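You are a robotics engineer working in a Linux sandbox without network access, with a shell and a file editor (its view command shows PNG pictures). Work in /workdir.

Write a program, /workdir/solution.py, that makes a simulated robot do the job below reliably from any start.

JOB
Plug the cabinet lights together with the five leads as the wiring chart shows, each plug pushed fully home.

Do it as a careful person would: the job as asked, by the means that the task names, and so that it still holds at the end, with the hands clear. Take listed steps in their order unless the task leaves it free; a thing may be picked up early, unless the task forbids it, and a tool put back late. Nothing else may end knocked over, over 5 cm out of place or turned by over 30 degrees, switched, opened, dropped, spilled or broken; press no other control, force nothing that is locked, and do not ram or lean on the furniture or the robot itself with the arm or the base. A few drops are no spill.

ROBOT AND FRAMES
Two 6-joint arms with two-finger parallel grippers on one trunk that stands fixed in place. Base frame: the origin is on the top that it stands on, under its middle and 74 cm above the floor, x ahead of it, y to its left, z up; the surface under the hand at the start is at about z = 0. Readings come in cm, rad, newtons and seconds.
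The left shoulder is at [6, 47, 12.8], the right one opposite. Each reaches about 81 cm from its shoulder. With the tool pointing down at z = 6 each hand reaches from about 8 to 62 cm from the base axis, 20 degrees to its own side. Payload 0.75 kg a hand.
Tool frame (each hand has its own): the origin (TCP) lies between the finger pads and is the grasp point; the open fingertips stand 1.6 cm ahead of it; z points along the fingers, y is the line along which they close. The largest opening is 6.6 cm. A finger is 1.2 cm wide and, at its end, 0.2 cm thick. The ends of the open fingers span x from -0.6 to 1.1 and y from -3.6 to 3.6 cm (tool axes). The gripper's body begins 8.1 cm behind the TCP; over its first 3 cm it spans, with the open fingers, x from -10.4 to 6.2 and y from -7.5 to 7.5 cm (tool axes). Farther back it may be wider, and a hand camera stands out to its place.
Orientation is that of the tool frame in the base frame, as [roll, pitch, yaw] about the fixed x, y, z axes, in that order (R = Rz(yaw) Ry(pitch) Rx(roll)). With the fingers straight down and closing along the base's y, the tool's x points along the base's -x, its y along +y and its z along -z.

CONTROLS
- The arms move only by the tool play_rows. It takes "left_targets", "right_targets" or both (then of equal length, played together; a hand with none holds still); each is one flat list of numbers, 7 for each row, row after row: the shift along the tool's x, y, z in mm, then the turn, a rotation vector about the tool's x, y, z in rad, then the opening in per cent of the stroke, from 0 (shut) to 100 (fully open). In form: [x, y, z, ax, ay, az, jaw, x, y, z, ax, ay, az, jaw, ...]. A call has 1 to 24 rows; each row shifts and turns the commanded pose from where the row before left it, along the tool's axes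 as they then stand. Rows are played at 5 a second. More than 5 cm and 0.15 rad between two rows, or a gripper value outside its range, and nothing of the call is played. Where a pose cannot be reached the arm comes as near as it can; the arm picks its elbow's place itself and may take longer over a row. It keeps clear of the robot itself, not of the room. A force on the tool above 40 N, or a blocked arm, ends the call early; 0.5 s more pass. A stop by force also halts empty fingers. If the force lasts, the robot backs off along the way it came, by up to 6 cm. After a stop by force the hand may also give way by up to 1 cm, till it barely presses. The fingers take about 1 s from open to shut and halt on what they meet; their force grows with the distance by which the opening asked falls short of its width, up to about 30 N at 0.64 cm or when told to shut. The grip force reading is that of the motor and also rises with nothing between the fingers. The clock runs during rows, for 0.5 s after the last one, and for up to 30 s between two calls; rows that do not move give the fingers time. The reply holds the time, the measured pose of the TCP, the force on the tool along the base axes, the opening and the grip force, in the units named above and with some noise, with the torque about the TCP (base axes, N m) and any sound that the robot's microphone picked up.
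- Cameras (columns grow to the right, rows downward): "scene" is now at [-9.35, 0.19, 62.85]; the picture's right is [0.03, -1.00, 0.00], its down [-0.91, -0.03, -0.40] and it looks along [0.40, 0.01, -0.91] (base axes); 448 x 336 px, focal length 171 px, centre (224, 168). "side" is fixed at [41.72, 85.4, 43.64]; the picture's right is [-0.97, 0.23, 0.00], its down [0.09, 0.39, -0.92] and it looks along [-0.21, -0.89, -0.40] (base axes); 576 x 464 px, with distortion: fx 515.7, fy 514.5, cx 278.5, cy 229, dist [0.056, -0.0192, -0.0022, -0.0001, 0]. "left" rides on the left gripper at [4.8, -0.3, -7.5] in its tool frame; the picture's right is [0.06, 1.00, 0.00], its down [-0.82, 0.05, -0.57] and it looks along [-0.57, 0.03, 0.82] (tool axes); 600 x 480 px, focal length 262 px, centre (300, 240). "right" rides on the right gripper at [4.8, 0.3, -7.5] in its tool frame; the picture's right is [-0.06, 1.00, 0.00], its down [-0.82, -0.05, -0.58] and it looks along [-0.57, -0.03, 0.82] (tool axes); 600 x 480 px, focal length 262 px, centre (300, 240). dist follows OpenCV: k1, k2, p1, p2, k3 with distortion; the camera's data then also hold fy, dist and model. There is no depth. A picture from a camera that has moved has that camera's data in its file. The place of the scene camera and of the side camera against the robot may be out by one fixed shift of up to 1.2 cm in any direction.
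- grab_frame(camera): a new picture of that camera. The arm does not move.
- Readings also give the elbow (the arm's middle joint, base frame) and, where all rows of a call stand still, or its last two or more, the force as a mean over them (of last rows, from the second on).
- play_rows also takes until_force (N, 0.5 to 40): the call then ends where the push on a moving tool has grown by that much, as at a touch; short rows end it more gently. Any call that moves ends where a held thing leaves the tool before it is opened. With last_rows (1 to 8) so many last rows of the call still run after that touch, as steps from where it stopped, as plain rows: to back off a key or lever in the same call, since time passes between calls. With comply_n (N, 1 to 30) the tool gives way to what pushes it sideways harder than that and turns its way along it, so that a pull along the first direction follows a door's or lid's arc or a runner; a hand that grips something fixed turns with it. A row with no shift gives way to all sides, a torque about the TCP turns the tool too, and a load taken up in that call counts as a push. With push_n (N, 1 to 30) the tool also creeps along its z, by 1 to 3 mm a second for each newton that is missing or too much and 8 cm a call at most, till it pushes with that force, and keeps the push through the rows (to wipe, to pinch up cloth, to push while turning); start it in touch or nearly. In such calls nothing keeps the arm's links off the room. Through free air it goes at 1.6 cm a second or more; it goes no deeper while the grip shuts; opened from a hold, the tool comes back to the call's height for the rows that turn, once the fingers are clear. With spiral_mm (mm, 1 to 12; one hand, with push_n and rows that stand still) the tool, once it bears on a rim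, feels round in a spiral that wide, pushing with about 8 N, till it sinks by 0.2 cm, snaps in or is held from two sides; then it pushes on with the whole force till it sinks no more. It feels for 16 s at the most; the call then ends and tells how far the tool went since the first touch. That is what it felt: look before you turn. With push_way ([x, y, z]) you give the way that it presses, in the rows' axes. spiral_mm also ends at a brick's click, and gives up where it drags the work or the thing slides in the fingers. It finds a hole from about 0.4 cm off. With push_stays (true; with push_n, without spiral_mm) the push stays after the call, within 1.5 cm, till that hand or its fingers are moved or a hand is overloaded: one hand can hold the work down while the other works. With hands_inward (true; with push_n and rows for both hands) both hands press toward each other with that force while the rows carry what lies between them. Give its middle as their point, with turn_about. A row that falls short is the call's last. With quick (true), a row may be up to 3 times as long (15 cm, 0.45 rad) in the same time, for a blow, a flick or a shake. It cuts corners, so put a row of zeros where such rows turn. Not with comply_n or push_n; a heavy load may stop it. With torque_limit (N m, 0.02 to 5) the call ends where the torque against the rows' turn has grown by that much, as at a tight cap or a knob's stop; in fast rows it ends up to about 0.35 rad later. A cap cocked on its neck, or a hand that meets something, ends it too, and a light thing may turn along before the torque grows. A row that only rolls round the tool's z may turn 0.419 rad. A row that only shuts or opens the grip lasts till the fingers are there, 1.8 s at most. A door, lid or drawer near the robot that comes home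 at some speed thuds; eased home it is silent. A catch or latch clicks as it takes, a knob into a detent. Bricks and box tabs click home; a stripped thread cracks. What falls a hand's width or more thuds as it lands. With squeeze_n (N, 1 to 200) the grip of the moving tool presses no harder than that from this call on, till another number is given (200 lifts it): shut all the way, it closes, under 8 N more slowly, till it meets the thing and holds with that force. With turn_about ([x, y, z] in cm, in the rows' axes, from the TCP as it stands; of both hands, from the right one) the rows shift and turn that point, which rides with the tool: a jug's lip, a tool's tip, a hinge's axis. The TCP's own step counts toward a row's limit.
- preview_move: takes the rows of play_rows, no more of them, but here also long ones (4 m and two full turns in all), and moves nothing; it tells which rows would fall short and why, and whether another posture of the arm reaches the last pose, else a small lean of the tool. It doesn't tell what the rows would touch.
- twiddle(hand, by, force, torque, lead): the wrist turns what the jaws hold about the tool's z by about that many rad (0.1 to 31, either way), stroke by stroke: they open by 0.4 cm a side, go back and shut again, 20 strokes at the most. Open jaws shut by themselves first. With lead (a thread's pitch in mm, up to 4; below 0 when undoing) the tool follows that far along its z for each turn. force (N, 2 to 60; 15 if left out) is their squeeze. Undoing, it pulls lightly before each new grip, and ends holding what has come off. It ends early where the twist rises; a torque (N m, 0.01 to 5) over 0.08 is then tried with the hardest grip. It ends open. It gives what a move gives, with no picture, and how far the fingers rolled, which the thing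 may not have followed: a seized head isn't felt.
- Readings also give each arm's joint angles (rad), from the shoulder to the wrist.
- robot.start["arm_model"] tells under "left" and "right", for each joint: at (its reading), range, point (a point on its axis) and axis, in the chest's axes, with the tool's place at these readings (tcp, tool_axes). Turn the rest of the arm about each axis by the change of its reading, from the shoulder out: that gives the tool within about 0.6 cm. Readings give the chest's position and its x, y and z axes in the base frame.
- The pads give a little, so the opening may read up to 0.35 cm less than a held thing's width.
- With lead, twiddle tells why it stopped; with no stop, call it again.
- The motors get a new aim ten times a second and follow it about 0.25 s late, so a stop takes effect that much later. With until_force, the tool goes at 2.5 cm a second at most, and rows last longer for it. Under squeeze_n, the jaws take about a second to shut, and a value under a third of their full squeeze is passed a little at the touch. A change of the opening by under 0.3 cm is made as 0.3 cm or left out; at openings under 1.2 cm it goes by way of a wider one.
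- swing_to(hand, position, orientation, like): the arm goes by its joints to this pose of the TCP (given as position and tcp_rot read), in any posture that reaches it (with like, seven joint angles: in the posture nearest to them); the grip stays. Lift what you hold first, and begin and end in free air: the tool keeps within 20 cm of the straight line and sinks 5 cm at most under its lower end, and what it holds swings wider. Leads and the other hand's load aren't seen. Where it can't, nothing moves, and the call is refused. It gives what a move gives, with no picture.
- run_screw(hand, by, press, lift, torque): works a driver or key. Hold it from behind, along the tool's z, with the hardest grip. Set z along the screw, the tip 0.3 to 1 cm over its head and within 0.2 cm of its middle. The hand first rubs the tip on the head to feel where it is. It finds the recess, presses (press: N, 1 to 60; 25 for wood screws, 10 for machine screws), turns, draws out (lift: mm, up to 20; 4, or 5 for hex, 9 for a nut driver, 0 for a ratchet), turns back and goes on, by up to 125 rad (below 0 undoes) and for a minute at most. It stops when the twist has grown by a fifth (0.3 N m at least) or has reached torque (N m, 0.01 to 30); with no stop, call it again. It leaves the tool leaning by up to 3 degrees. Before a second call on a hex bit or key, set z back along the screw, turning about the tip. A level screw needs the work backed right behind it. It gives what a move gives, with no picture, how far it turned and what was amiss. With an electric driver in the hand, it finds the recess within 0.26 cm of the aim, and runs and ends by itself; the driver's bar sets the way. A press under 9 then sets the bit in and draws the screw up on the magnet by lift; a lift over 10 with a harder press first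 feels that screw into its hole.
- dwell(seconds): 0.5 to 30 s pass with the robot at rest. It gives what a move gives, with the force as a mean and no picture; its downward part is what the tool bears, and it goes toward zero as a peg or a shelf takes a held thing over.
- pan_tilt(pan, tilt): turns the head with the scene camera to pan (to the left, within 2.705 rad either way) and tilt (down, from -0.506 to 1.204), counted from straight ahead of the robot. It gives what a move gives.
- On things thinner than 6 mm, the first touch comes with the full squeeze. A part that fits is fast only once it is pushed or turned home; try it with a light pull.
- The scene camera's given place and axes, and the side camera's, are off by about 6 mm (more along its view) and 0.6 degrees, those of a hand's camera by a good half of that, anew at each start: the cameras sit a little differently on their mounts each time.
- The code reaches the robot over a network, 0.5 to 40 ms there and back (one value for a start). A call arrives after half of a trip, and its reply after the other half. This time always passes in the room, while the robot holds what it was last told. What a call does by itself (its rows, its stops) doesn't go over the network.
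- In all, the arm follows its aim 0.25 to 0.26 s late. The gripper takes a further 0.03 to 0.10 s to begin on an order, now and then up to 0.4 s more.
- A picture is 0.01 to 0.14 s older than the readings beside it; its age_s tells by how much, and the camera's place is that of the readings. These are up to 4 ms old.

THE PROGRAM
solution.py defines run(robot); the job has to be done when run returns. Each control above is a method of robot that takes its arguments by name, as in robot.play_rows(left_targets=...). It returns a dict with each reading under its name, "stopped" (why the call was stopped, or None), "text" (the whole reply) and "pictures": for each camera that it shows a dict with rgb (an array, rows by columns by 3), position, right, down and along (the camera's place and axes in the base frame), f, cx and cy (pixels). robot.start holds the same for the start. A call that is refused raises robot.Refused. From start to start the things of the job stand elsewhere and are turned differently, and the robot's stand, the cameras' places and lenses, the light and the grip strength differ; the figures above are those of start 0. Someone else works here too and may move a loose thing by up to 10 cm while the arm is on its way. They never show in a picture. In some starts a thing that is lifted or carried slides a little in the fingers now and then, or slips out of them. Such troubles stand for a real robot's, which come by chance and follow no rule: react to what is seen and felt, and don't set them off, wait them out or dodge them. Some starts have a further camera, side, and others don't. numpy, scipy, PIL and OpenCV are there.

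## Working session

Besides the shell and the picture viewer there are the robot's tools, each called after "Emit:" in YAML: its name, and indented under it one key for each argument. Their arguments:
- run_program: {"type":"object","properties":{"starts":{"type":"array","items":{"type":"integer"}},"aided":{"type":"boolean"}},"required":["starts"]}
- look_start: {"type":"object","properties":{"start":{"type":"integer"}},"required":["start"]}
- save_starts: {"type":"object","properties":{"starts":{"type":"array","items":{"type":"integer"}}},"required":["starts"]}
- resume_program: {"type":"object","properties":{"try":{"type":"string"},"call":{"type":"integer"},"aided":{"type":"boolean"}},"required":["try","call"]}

Start 0 reads:
time: 0.0
left_position: [33.07, 12.5, 23.64]
left_tcp_rot: [3.126, -0.012, 3.138]
left_contact_force: [1.0, 0.3, -0.3]
left_wrist_torque: [0.03, 0.02, 0.03]
left_width: 6.61
left_grasp_force: 0.0
left_joint angles: [0.906, 0.298, 0.0, 1.141, 0.0, 1.723, 0.901]
left_elbow: [15.03, 35.61, 39.69]
right_position: [33.83, -9.7, 23.53]
right_tcp_rot: [-3.126, -0.014, -3.133]
right_contact_force: [-0.6, 0.5, 0.0]
right_wrist_torque: [0.01, 0.0, 0.01]
right_width: 6.61
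right_grasp_force: 0.0
right_joint angles: [0.93, 0.414, 0.0, 0.969, 0.002, 1.78, 0.92]
right_elbow: [16.47, -32.99, 37.89]
chest position: [-0.01, 0.01, 12.79]
chest axes: [[1.0, 0.0, 0.0], [0.0, 1.0, 0.0], [0.0, 0.0, 1.0]]
head pan, tilt: [0.028, 1.155]
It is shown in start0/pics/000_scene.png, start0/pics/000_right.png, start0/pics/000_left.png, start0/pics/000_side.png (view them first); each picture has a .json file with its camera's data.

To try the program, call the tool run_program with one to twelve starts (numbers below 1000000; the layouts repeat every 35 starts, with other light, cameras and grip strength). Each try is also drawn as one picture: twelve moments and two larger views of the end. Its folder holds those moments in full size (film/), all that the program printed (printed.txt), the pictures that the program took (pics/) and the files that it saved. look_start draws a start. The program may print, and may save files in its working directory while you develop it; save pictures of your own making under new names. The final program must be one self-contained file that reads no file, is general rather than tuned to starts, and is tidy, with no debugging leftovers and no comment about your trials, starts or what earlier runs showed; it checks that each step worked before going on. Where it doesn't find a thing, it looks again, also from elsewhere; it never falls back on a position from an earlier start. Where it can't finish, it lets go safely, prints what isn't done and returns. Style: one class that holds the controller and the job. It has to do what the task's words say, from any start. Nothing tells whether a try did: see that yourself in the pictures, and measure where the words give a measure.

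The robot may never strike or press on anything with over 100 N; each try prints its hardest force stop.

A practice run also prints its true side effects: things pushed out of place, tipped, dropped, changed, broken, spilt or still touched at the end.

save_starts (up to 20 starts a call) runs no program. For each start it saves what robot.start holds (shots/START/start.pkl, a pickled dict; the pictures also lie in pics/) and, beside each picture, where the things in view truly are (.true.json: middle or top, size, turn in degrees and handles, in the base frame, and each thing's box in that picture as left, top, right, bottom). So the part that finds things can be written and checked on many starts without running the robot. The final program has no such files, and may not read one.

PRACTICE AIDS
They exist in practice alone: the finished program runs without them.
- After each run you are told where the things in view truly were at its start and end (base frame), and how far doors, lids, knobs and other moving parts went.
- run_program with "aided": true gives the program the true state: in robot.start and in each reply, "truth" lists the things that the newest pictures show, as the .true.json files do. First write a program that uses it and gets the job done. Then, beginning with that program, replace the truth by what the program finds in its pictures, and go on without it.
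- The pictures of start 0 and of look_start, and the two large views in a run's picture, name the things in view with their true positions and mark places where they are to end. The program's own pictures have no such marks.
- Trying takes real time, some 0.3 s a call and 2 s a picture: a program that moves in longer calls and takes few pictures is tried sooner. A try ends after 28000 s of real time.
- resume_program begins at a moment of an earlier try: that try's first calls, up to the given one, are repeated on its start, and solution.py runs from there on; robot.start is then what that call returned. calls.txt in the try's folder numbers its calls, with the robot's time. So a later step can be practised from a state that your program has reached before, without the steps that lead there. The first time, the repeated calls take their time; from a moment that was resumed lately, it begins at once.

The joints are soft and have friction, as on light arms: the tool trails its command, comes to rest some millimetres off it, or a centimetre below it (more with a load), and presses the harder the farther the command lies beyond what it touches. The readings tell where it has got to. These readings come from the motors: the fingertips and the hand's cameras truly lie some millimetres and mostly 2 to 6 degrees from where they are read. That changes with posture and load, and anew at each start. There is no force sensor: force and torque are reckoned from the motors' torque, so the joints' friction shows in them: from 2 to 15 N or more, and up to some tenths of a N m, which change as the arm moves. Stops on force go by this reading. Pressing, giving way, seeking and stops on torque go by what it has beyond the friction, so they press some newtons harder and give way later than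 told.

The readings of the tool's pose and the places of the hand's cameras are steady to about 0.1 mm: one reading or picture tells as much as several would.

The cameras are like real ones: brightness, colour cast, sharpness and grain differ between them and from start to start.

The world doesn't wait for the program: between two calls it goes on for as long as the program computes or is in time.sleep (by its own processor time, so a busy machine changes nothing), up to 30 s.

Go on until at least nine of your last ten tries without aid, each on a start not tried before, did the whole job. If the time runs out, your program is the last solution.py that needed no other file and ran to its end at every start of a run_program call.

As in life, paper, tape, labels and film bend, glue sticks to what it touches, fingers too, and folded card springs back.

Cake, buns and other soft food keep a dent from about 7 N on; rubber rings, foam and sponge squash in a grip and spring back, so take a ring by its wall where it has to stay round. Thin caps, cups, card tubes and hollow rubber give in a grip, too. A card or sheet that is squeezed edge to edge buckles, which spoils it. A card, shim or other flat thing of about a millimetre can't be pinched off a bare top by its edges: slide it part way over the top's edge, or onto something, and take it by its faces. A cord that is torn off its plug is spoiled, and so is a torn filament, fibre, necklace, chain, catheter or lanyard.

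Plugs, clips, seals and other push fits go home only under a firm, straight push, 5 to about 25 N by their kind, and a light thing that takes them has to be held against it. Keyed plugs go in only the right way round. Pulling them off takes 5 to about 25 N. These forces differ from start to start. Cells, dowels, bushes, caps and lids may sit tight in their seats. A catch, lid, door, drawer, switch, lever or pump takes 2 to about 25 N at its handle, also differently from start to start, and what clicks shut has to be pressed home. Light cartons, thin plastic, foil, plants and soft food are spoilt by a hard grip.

```bash
cd /workdir; ls -laR . | head -50; cat start0/pics/*.json; nproc; free -g; python3 -c "import sys; print(sys.version)"; pip list 2>/dev/null
```

```text
.:
total 16
drwxr-xr-x  4 agent agent 4096 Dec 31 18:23 .
drwxr-xr-x 22 root  root  4096 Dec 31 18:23 ..
drwxr-xr-x  2 agent agent 4096 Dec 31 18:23 pics
drwxr-xr-x  3 agent agent 4096 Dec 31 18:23 start0

./pics:
total 8
drwxr-xr-x 2 agent agent 4096 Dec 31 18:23 .
drwxr-xr-x 4 agent agent 4096 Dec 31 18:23 ..

./start0:
total 12
drwxr-xr-x 3 agent agent 4096 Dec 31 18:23 .
drwxr-xr-x 4 agent agent 4096 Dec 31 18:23 ..
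drwxr-xr-x 2 agent agent 4096 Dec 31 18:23 pics

./start0/pics:
total 1276
drwxr-xr-x 2 agent agent   4096 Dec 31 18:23 .
drwxr-xr-x 3 agent agent   4096 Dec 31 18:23 ..
-rw-r--r-- 1 agent agent    192 Jan  1  1970 000_left.json
-rw-r--r-- 1 agent agent 376719 Jan  1  1970 000_left.png
-rw-r--r-- 1 agent agent    196 Jan  1  1970 000_right.json
-rw-r--r-- 1 agent agent 346620 Jan  1  1970 000_right.png
-rw-r--r-- 1 agent agent    193 Jan  1  1970 000_scene.json
-rw-r--r-- 1 agent agent 203971 Jan  1  1970 000_scene.png
-rw-r--r-- 1 agent agent    272 Jan  1  1970 000_side.json
-rw-r--r-- 1 agent agent 352031 Jan  1  1970 000_side.png
{"position": [28.44, 12.05, 31.19], "right": [-0.054, 0.9984, 0.0169], "down": [0.8244, 0.035, 0.565], "along": [0.5636, 0.0445, -0.8249], "f": 261.5, "cx": 300.0, "cy": 240.0, "age_s": 0.132}{"position": [29.17, -9.31, 31.1], "right": [0.0521, 0.9985, -0.0166], "down": [0.8247, -0.0337, 0.5645], "along": [0.5632, -0.0431, -0.8252], "f": 261.5, "cx": 300.0, "cy": 240.0, "age_s": 0.122}{"position": [-9.35, 0.19, 62.85], "right": [0.0286, -0.9996, 0.0], "down": [-0.9143, -0.0262, -0.4042], "along": [0.404, 0.0116, -0.9147], "f": 170.9, "cx": 224.0, "cy": 168.0, "age_s": 0.108}{"position": [41.72, 85.4, 43.64], "right": [-0.9722, 0.2342, 0.0], "down": [0.0932, 0.3867, -0.9175], "along": [-0.2149, -0.892, -0.3978], "f": 515.7, "cx": 278.5, "cy": 229.0, "fy": 514.5, "dist": [0.056, -0.0192, -0.0022, -0.0001, 0], "model": "radial", "age_s": 0.122}2
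               total        used        free      shared  buff/cache   available
Mem:               3           0           3           0           0           3
Swap:              0           0           0
3.13.15 (main, Aug  5 2026, 12:25:43) [GCC 15.3.0]
```

View /workdir/start0/pics/000_scene.png

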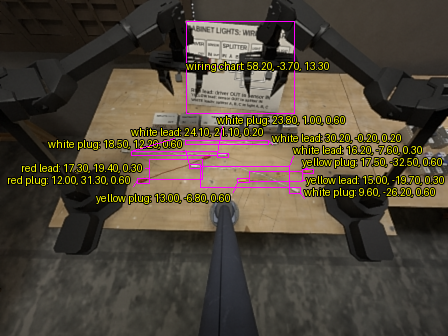

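View /workdir/start0/pics/000_right.png

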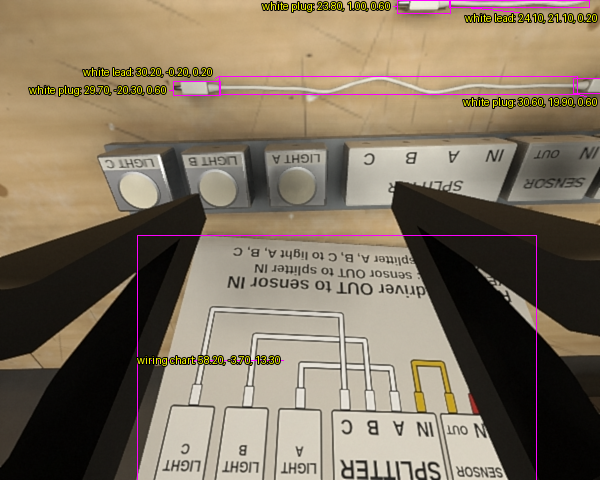

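View /workdir/start0/pics/000_left.png

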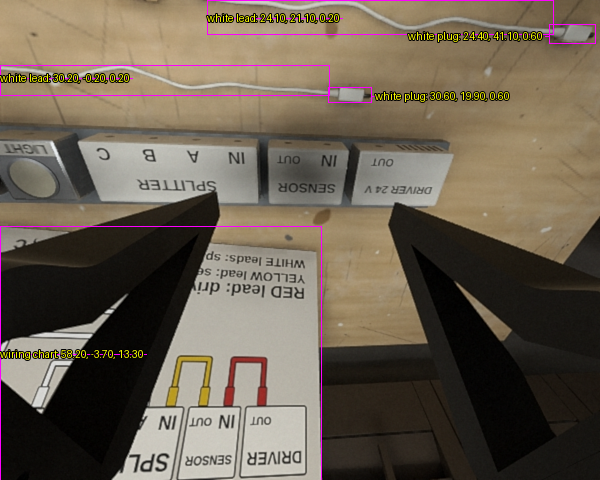

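View /workdir/start0/pics/000_side.png

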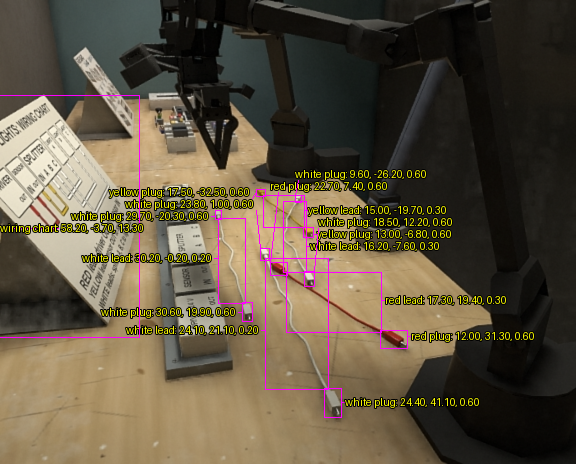

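Emit:
save_starts:
  starts: [0,1,2,3,4,5,6,7,8,9,10,11,12,13,14,15,16,17,18,19]

```text
shots/0: start.pkl, pics/000_scene.true.json, pics/000_right.true.json, pics/000_left.true.json, pics/000_side.true.json
shots/1: start.pkl, pics/000_scene.true.json, pics/000_right.true.json, pics/000_left.true.json, pics/000_side.true.json
shots/2: start.pkl, pics/000_scene.true.json, pics/000_right.true.json, pics/000_left.true.json, pics/000_side.true.json
shots/3: start.pkl, pics/000_scene.true.json, pics/000_right.true.json, pics/000_left.true.json, pics/000_side.true.json
shots/4: start.pkl, pics/000_scene.true.json, pics/000_right.true.json, pics/000_left.true.json, pics/000_side.true.json
shots/5: start.pkl, pics/000_scene.true.json, pics/000_right.true.json, pics/000_left.true.json, pics/000_side.true.json
shots/6: start.pkl, pics/000_scene.true.json, pics/000_right.true.json, pics/000_left.true.json, pics/000_side.true.json
shots/7: start.pkl, pics/000_scene.true.json, pics/000_right.true.json, pics/000_left.true.json, pics/000_side.true.json
shots/8: start.pkl, pics/000_scene.true.json, pics/000_right.true.json, pics/000_left.true.json, pics/000_side.true.json
shots/9: start.pkl, pics/000_scene.true.json, pics/000_right.true.json, pics/000_left.true.json, pics/000_side.true.json
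shots/10: start.pkl, pics/000_scene.true.json, pics/000_right.true.json, pics/000_left.true.json, pics/000_side.true.json
shots/11: start.pkl, pics/000_scene.true.json, pics/000_right.true.json, pics/000_left.true.json, pics/000_side.true.json
shots/12: start.pkl, pics/000_scene.true.json, pics/000_right.true.json, pics/000_left.true.json, pics/000_side.true.json
shots/13: start.pkl, pics/000_scene.true.json, pics/000_right.true.json, pics/000_left.true.json, pics/000_side.true.json
shots/14: start.pkl, pics/000_scene.true.json, pics/000_right.true.json, pics/000_left.true.json, pics/000_side.true.json
shots/15: start.pkl, pics/000_scene.true.json, pics/000_right.true.json, pics/000_left.true.json, pics/000_side.true.json
shots/16: start.pkl, pics/000_scene.true.json, pics/000_right.true.json, pics/000_left.true.json, pics/000_side.true.json
shots/17: start.pkl, pics/000_scene.true.json, pics/000_right.true.json, pics/000_left.true.json, pics/000_side.true.json
shots/18: start.pkl, pics/000_scene.true.json, pics/000_right.true.json, pics/000_left.true.json, pics/000_side.true.json
shots/19: start.pkl, pics/000_scene.true.json, pics/000_right.true.json, pics/000_left.true.json, pics/000_side.true.json
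```

Emit:
look_start:
  start: 1

```text
time: 0.0
left_position: [32.4, 14.17, 23.59]
left_tcp_rot: [3.124, -0.014, 3.136]
left_contact_force: [0.5, 0.6, -0.9]
left_wrist_torque: [-0.03, 0.0, -0.02]
left_width: 6.6
left_grasp_force: 0.1
left_joint angles: [0.894, 0.232, 0.0, 1.241, 0.0, 1.691, 0.888]
left_elbow: [14.0, 37.1, 40.61]
right_position: [33.26, -11.41, 23.58]
right_tcp_rot: [-3.124, -0.016, -3.135]
right_contact_force: [0.0, -0.6, 0.7]
right_wrist_torque: [0.01, 0.0, -0.02]
right_width: 6.6
right_grasp_force: 0.0
right_joint angles: [0.916, 0.34, 0.0, 1.08, 0.002, 1.744, 0.909]
right_elbow: [15.49, -34.6, 39.09]
chest position: [-0.03, -0.01, 12.81]
chest axes: [[1.0, 0.0, 0.0], [0.0, 1.0, 0.0], [0.0, 0.0, 1.0]]
head pan, tilt: [0.127, 1.117]
pictures: runs/002_start1/pics/000_scene.png, runs/002_start1/pics/000_right.png, runs/002_start1/pics/000_left.png, runs/002_start1/pics/000_side.png
```

Emit:
save_starts:
  starts: [20,21,22,23,24,25,26,27,28,29,30,31,32,33,34]

```text
shots/20: start.pkl, pics/000_scene.true.json, pics/000_right.true.json, pics/000_left.true.json, pics/000_side.true.json
shots/21: start.pkl, pics/000_scene.true.json, pics/000_right.true.json, pics/000_left.true.json, pics/000_side.true.json
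shots/22: start.pkl, pics/000_scene.true.json, pics/000_right.true.json, pics/000_left.true.json, pics/000_side.true.json
shots/23: start.pkl, pics/000_scene.true.json, pics/000_right.true.json, pics/000_left.true.json, pics/000_side.true.json
shots/24: start.pkl, pics/000_scene.true.json, pics/000_right.true.json, pics/000_left.true.json, pics/000_side.true.json
shots/25: start.pkl, pics/000_scene.true.json, pics/000_right.true.json, pics/000_left.true.json, pics/000_side.true.json
shots/26: start.pkl, pics/000_scene.true.json, pics/000_right.true.json, pics/000_left.true.json, pics/000_side.true.json
shots/27: start.pkl, pics/000_scene.true.json, pics/000_right.true.json, pics/000_left.true.json, pics/000_side.true.json
shots/28: start.pkl, pics/000_scene.true.json, pics/000_right.true.json, pics/000_left.true.json, pics/000_side.true.json
shots/29: start.pkl, pics/000_scene.true.json, pics/000_right.true.json, pics/000_left.true.json, pics/000_side.true.json
shots/30: start.pkl, pics/000_scene.true.json, pics/000_right.true.json, pics/000_left.true.json, pics/000_side.true.json
shots/31: start.pkl, pics/000_scene.true.json, pics/000_right.true.json, pics/000_left.true.json, pics/000_side.true.json
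shots/32: start.pkl, pics/000_scene.true.json, pics/000_right.true.json, pics/000_left.true.json, pics/000_side.true.json
shots/33: start.pkl, pics/000_scene.true.json, pics/000_right.true.json, pics/000_left.true.json, pics/000_side.true.json
shots/34: start.pkl, pics/000_scene.true.json, pics/000_right.true.json, pics/000_left.true.json, pics/000_side.true.json
```

```bash
cd /workdir; ls shots/0 shots/0/pics; cat shots/0/pics/000_scene.true.json; echo; cat shots/0/pics/000_left.true.json; python3 -c "
import pickle
s=pickle.load(open('shots/0/start.pkl','rb'))
for k,v in s.items():
    if k=='pictures':
        for c,p in v.items(): print(c,{a:(b if a!='rgb' else b.shape) for a,b in p.items()})
    else: print(k,repr(v))
"; python3 -c "import numpy, scipy, cv2, PIL; print(numpy.__version__, scipy.__version__, cv2.__version__, PIL.__version__)"; python3 -c "import matplotlib; print(matplotlib.__version__)"; python3 -c "import torch"; python3 -c "import sklearn"; which gcc g++ cc
```

```text
shots/0:
pics
start.pkl

shots/0/pics:
000_left.json
000_left.png
000_left.true.json
000_right.json
000_right.png
000_right.true.json
000_scene.json
000_scene.png
000_scene.true.json
000_side.json
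000_side.png
000_side.true.json
{"time_s": 0.0, "things": [{"name": "red lead", "centre": [17.3, 19.4, 0.3], "corners": [[21.8, 9.3, 0.6], [12.8, 29.4, 0.6], [12.8, 29.4, 0.6], [21.8, 9.3, 0.6]], "top_z": 0.6, "box": [149, 159, 202, 179]}, {"name": "red plug", "centre": [12.0, 31.3, 0.6], "size": [1.2, 1.2, 4.6], "yaw": -55.0, "tilt": 90, "foot_top_z": [0.0, 1.2], "box": [137, 178, 149, 183]}, {"name": "red plug", "centre": [22.7, 7.4, 0.6], "size": [1.2, 1.2, 4.6], "yaw": -80.0, "tilt": 90, "foot_top_z": [0.0, 1.2]}, {"name": "yellow lead", "centre": [15.0, -19.7, 0.3], "corners": [[17.3, -30.4, 0.6], [13.1, -8.9, 0.6], [13.1, -8.9, 0.6], [17.3, -30.4, 0.6]], "top_z": 0.6, "box": [249, 171, 302, 181]}, {"name": "yellow plug", "centre": [13.0, -6.8, 0.6], "size": [1.2, 1.2, 4.6], "yaw": -70.0, "tilt": 90, "foot_top_z": [0.0, 1.2], "box": [237, 178, 249, 182]}, {"name": "yellow plug", "centre": [17.5, -32.5, 0.6], "size": [1.2, 1.2, 4.6], "yaw": -75.0, "tilt": 90, "foot_top_z": [0.0, 1.2], "box": [302, 169, 313, 173]}, {"name": "white lead", "centre": [16.2, -7.6, 0.3], "corners": [[18.4, 10.1, 0.6], [18.4, 10.1, 0.6], [10.6, -24.4, 0.6], [10.6, -24.4, 0.6]], "top_z": 0.6, "box": [200, 166, 289, 187]}, {"name": "white plug", "centre": [18.5, 12.2, 0.6], "size": [1.2, 1.2, 4.6], "yaw": -93.0, "tilt": 90, "foot_top_z": [0.0, 1.2], "box": [189, 164, 200, 168]}, {"name": "white plug", "centre": [9.6, -26.2, 0.6], "size": [1.2, 1.2, 4.6], "yaw": -118.0, "tilt": 90, "foot_top_z": [0.0, 1.2], "box": [289, 187, 300, 193]}, {"name": "white lead", "centre": [24.1, 21.1, 0.2], "corners": [[23.9, 3.1, 0.6], [24.3, 39.1, 0.6], [24.3, 39.1, 0.6], [23.9, 3.1, 0.6]], "top_z": 0.6, "box": [131, 151, 217, 155]}, {"name": "white plug", "centre": [24.4, 41.1, 0.6], "size": [1.2, 1.2, 4.6], "yaw":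 -88.0, "tilt": 90, "foot_top_z": [0.0, 1.2]}, {"name": "white plug", "centre": [23.8, 1.0, 0.6], "size": [1.2, 1.2, 4.6], "yaw": -89.0, "tilt": 90, "foot_top_z": [0.0, 1.2], "box": [217, 153, 228, 157]}, {"name": "white lead", "centre": [30.2, -0.2, 0.2], "corners": [[30.5, 17.8, 0.6], [30.5, 17.8, 0.6], [29.8, -18.2, 0.6], [29.8, -18.2, 0.6]], "top_z": 0.6, "box": [185, 140, 268, 144]}, {"name": "white plug", "centre": [30.6, 19.9, 0.6], "size": [1.2, 1.2, 4.6], "yaw": -88.0, "tilt": 90, "foot_top_z": [0.0, 1.2]}, {"name": "white plug", "centre": [29.7, -20.3, 0.6], "size": [1.2, 1.2, 4.6], "yaw": -94.0, "tilt": 90, "foot_top_z": [0.0, 1.2]}, {"name": "wiring chart", "centre": [58.2, -3.7, 13.3], "size": [42.0, 19.3, 26.5], "yaw": -96.0, "tilt": 0, "foot_top_z": [0.0, 26.5], "box": [186, 21, 294, 113]}]}
{"time_s": 0.0, "things": [{"name": "red lead", "centre": [17.3, 19.4, 0.3], "corners": [[21.8, 9.3, 0.6], [12.8, 29.4, 0.6], [12.8, 29.4, 0.6], [21.8, 9.3, 0.6]], "top_z": 0.6}, {"name": "red plug", "centre": [12.0, 31.3, 0.6], "size": [1.2, 1.2, 4.6], "yaw": -55.0, "tilt": 90, "foot_top_z": [0.0, 1.2]}, {"name": "red plug", "centre": [22.7, 7.4, 0.6], "size": [1.2, 1.2, 4.6], "yaw": -80.0, "tilt": 90, "foot_top_z": [0.0, 1.2]}, {"name": "yellow lead", "centre": [15.0, -19.7, 0.3], "corners": [[17.3, -30.4, 0.6], [13.1, -8.9, 0.6], [13.1, -8.9, 0.6], [17.3, -30.4, 0.6]], "top_z": 0.6}, {"name": "yellow plug", "centre": [13.0, -6.8, 0.6], "size": [1.2, 1.2, 4.6], "yaw": -70.0, "tilt": 90, "foot_top_z": [0.0, 1.2]}, {"name": "yellow plug", "centre": [17.5, -32.5, 0.6], "size": [1.2, 1.2, 4.6], "yaw": -75.0, "tilt": 90, "foot_top_z": [0.0, 1.2]}, {"name": "white lead", "centre": [16.2, -7.6, 0.3], "corners": [[18.4, 10.1, 0.6], [18.4, 10.1, 0.6], [10.6, -24.4, 0.6], [10.6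, -24.4, 0.6]], "top_z": 0.6}, {"name": "white plug", "centre": [18.5, 12.2, 0.6], "size": [1.2, 1.2, 4.6], "yaw": -93.0, "tilt": 90, "foot_top_z": [0.0, 1.2]}, {"name": "white plug", "centre": [9.6, -26.2, 0.6], "size": [1.2, 1.2, 4.6], "yaw": -118.0, "tilt": 90, "foot_top_z": [0.0, 1.2]}, {"name": "white lead", "centre": [24.1, 21.1, 0.2], "corners": [[23.9, 3.1, 0.6], [24.3, 39.1, 0.6], [24.3, 39.1, 0.6], [23.9, 3.1, 0.6]], "top_z": 0.6, "box": [207, 0, 553, 34]}, {"name": "white plug", "centre": [24.4, 41.1, 0.6], "size": [1.2, 1.2, 4.6], "yaw": -88.0, "tilt": 90, "foot_top_z": [0.0, 1.2], "box": [549, 24, 595, 43]}, {"name": "white plug", "centre": [23.8, 1.0, 0.6], "size": [1.2, 1.2, 4.6], "yaw": -89.0, "tilt": 90, "foot_top_z": [0.0, 1.2]}, {"name": "white lead", "centre": [30.2, -0.2, 0.2], "corners": [[30.5, 17.8, 0.6], [30.5, 17.8, 0.6], [29.8, -18.2, 0.6], [29.8, -18.2, 0.6]], "top_z": 0.6, "box": [0, 65, 329, 95]}, {"name": "white plug", "centre": [30.6, 19.9, 0.6], "size": [1.2, 1.2, 4.6], "yaw": -88.0, "tilt": 90, "foot_top_z": [0.0, 1.2], "box": [328, 87, 371, 102]}, {"name": "white plug", "centre": [29.7, -20.3, 0.6], "size": [1.2, 1.2, 4.6], "yaw": -94.0, "tilt": 90, "foot_top_z": [0.0, 1.2]}, {"name": "wiring chart", "centre": [58.2, -3.7, 13.3], "size": [42.0, 19.3, 26.5], "yaw": -96.0, "tilt": 0, "foot_top_z": [0.0, 26.5], "box": [0, 226, 321, 480]}]}stopped None
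text 'time: 0.0\nleft_position: [33.07, 12.5, 23.64]\nleft_tcp_rot: [3.126, -0.012, 3.138]\nleft_contact_force: [1.0, 0.3, -0.3]\nleft_wrist_torque: [0.03, 0.02, 0.03]\nleft_width: 6.61\nleft_grasp_force: 0.0\nleft_joint angles: [0.906, 0.298, 0.0, 1.141, 0.0, 1.723, 0.901]\nleft_elbow: [15.03, 35.61, 39.69]\nright_position: [33.83, -9.7, 23.53]\nright_tcp_rot: [-3.126, -0.014, -3.133]\nright_contact_force: [-0.6, 0.5, 0.0]\nright_wrist_torque: [0.01, 0.0, 0.01]\nright_width: 6.61\nright_grasp_force: 0.0\nright_joint angles: [0.93, 0.414, 0.0, 0.969, 0.002, 1.78, 0.92]\nright_elbow: [16.47, -32.99, 37.89]\nchest position: [-0.01, 0.01, 12.79]\nchest axes: [[1.0, 0.0, 0.0], [0.0, 1.0, 0.0], [0.0, 0.0, 1.0]]\nhead pan, tilt: [0.028, 1.155]'
time 0.0
left_position [33.07, 12.5, 23.64]
left_tcp_rot [3.126, -0.012, 3.138]
left_contact_force [1.0, 0.3, -0.3]
left_wrist_torque [0.03, 0.02, 0.03]
left_width 6.61
left_grasp_force 0.0
left_joint angles [0.906, 0.298, 0.0, 1.141, 0.0, 1.723, 0.901]
left_elbow [15.03, 35.61, 39.69]
right_position [33.83, -9.7, 23.53]
right_tcp_rot [-3.126, -0.014, -3.133]
right_contact_force [-0.6, 0.5, 0.0]
right_wrist_torque [0.01, 0.0, 0.01]
right_width 6.61
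right_grasp_force 0.0
right_joint angles [0.93, 0.414, 0.0, 0.969, 0.002, 1.78, 0.92]
right_elbow [16.47, -32.99, 37.89]
chest position [-0.01, 0.01, 12.79]
chest axes [[1.0, 0.0, 0.0], [0.0, 1.0, 0.0], [0.0, 0.0, 1.0]]
head pan, tilt [0.028, 1.155]
scene {'position': array([-9.35,  0.19, 62.85]), 'right': array([ 0.0286, -0.9996,  0.    ]), 'down': array([-0.9143, -0.0262, -0.4042]), 'along': array([ 0.404 ,  0.0116, -0.9147]), 'f': 170.9, 'cx': 224.0, 'cy': 168.0, 'age_s': 0.108, 'rgb': (336, 448, 3)}
right {'position': array([29.17, -9.31, 31.1 ]), 'right': array([ 0.0521,  0.9985, -0.0166]), 'down': array([ 0.8247, -0.0337,  0.5645]), 'along': array([ 0.5632, -0.0431, -0.8252]), 'f': 261.5, 'cx': 300.0, 'cy': 240.0, 'age_s': 0.122, 'rgb': (480, 600, 3)}
left {'position': array([28.44, 12.05, 31.19]), 'right': array([-0.054 ,  0.9984,  0.0169]), 'down': array([0.8244, 0.035 , 0.565 ]), 'along': array([ 0.5636,  0.0445, -0.8249]), 'f': 261.5, 'cx': 300.0, 'cy': 240.0, 'age_s': 0.132, 'rgb': (480, 600, 3)}
side {'position': array([41.72, 85.4 , 43.64]), 'right': array([-0.9722,  0.2342,  0.    ]), 'down': array([ 0.0932,  0.3867, -0.9175]), 'along': array([-0.2149, -0.892 , -0.3978]), 'f': 515.7, 'cx': 278.5, 'cy': 229.0, 'fy': 514.5, 'dist': array([ 0.056 , -0.0192, -0.0022, -0.0001,  0.    ]), 'model': 'radial', 'age_s': 0.122, 'rgb': (464, 576, 3)}
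arm_model {'left': {'at': [0.90565, 0.2988, 0.0, 1.14162, 0.0007, 1.72194, 0.90076], 'range': [[-3.05433, 3.05433], [-1.81514, 1.22173], [0.0, 0.0], [0.03491, 3.10669], [-3.05433, 3.05433], [-1.8326, 2.19911], [-3.05433, 3.05433]], 'point': [[6.0, 47.0, -4.8], [6.0, 47.0, 0.0], [6.0, 47.0, 0.0], [14.96, 35.57, 26.92], [27.2, 19.97, 29.52], [33.32, 12.17, 30.82], [33.18, 12.34, 20.35]], 'axis': [[0.0, 0.0, -1.0], [0.7868, 0.6172, 0.0], [0.0, 0.0, 0.0], [0.7868, 0.6172, 0.0], [-0.612, 0.7801, -0.1299], [0.7868, 0.6172, -0.0007], [0.0134, -0.016, 0.9998]], 'slides': [False, False, False, False, False, False, False], 'tcp': [33.07, 12.49, 10.85], 'tool_axes': [[-0.9999, 0.0039, 0.0126], [0.0041, 0.9999, 0.0159], [-0.0126, 0.016, -0.9998]]}, 'right': {'at': [0.92956, 0.41329, 0.0, 0.96883, 0.0014, 1.78093, 0.91996], 'range': [[-3.05433, 3.05433], [-1.81514, 1.22173], [0.0, 0.0], [0.03491, 3.10669], [-3.05433, 3.05433], [-1.8326, 2.19911], [-3.05433, 3.05433]], 'point': [[6.0, -47.0, -4.8], [6.0, -47.0, 0.0], [6.0, -47.0, 0.0], [16.47, -32.97, 25.09], [28.22, -17.23, 28.84], [34.1, -9.36, 30.71], [33.95, -9.53, 20.24]], 'axis': [[0.0, 0.0, 1.0], [-0.8013, 0.5982, 0.0], [0.0, 0.0, 0.0], [-0.8013, 0.5982, 0.0], [0.5876, 0.7871, 0.1875], [-0.8015, 0.598, 0.0014], [-0.0139, -0.0163, -0.9998]], 'slides': [False, False, False, False, False, False, False], 'tcp': [33.83, -9.69, 10.74], 'tool_axes': [[-0.9999, -0.009, 0.0133], [-0.0092, 0.9998, -0.0162], [-0.0131, -0.0163, -0.9998]]}}
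2.3.5 1.16.1 4.12.0 12.3.0Traceback (most recent call last):
  File "<string>", line 1, in <module>
    import matplotlib; print(matplotlib.__version__)
    ^^^^^^^^^^^^^^^^^
ModuleNotFoundError: No module named 'matplotlib'
Traceback (most recent call last):
  File "<string>", line 1, in <module>
    import torch
ModuleNotFoundError: No module named 'torch'
Traceback (most recent call last):
  File "<string>", line 1, in <module>
    import sklearn
ModuleNotFoundError: No module named 'sklearn'
which: no gcc in (/usr/local/sbin:/usr/local/bin:/usr/sbin:/usr/bin:/sbin:/bin)
which: no g++ in (/usr/local/sbin:/usr/local/bin:/usr/sbin:/usr/bin:/sbin:/bin)
which: no cc in (/usr/local/sbin:/usr/local/bin:/usr/sbin:/usr/bin:/sbin:/bin)
```

```bash
cd /workdir; mkdir -p tmp tools; cat > tools/mont.py <<'E'
import cv2, numpy as np, sys
def montage(imgs, cols, scale=1.0, labels=None):
    out=[]
    h=max(i.shape[0] for i in imgs); w=max(i.shape[1] for i in imgs)
    for k,i in enumerate(imgs):
        c=np.zeros((h,w,3),np.uint8); c[:i.shape[0],:i.shape[1]]=i
        if scale!=1: c=cv2.resize(c,None,fx=scale,fy=scale,interpolation=cv2.INTER_CUBIC if scale>1 else cv2.INTER_AREA)
        if labels: cv2.putText(c,str(labels[k]),(3,14),cv2.FONT_HERSHEY_SIMPLEX,0.5,(0,255,255),1)
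        out.append(c)
    while len(out)%cols: out.append(np.zeros_like(out[0]))
    return np.vstack([np.hstack(out[r:r+cols]) for r in range(0,len(out),cols)])
if __name__=='__main__':
    o=sys.argv[1]; cols=int(sys.argv[2]); sc=float(sys.argv[3]); fs=sys.argv[4:]
    cv2.imwrite(o,montage([cv2.imread(f) for f in fs],cols,sc,[f.split('/')[-1][:-4] for f in fs]))
E
python3 -c "
import sys; sys.path.insert(0,'tools')
from mont import *
ims=[cv2.imread(f'shots/{i}/pics/000_scene.png')[0:240,40:420] for i in range(35)]
cv2.imwrite('tmp/m1.png',montage(ims[:16],4,1.25,list(range(16))))
cv2.imwrite('tmp/m2.png',montage(ims[16:],4,1.25,list(range(16,35))))
ims=[cv2.imread(f'shots/{i}/pics/000_{c}.png') for i in range(6) for c in ('right','left')]
cv2.imwrite('tmp/m3.png',montage(ims,4,0.8,[i for i in range(6) for c in 'ab']))
"
```

```text
(no output)
```

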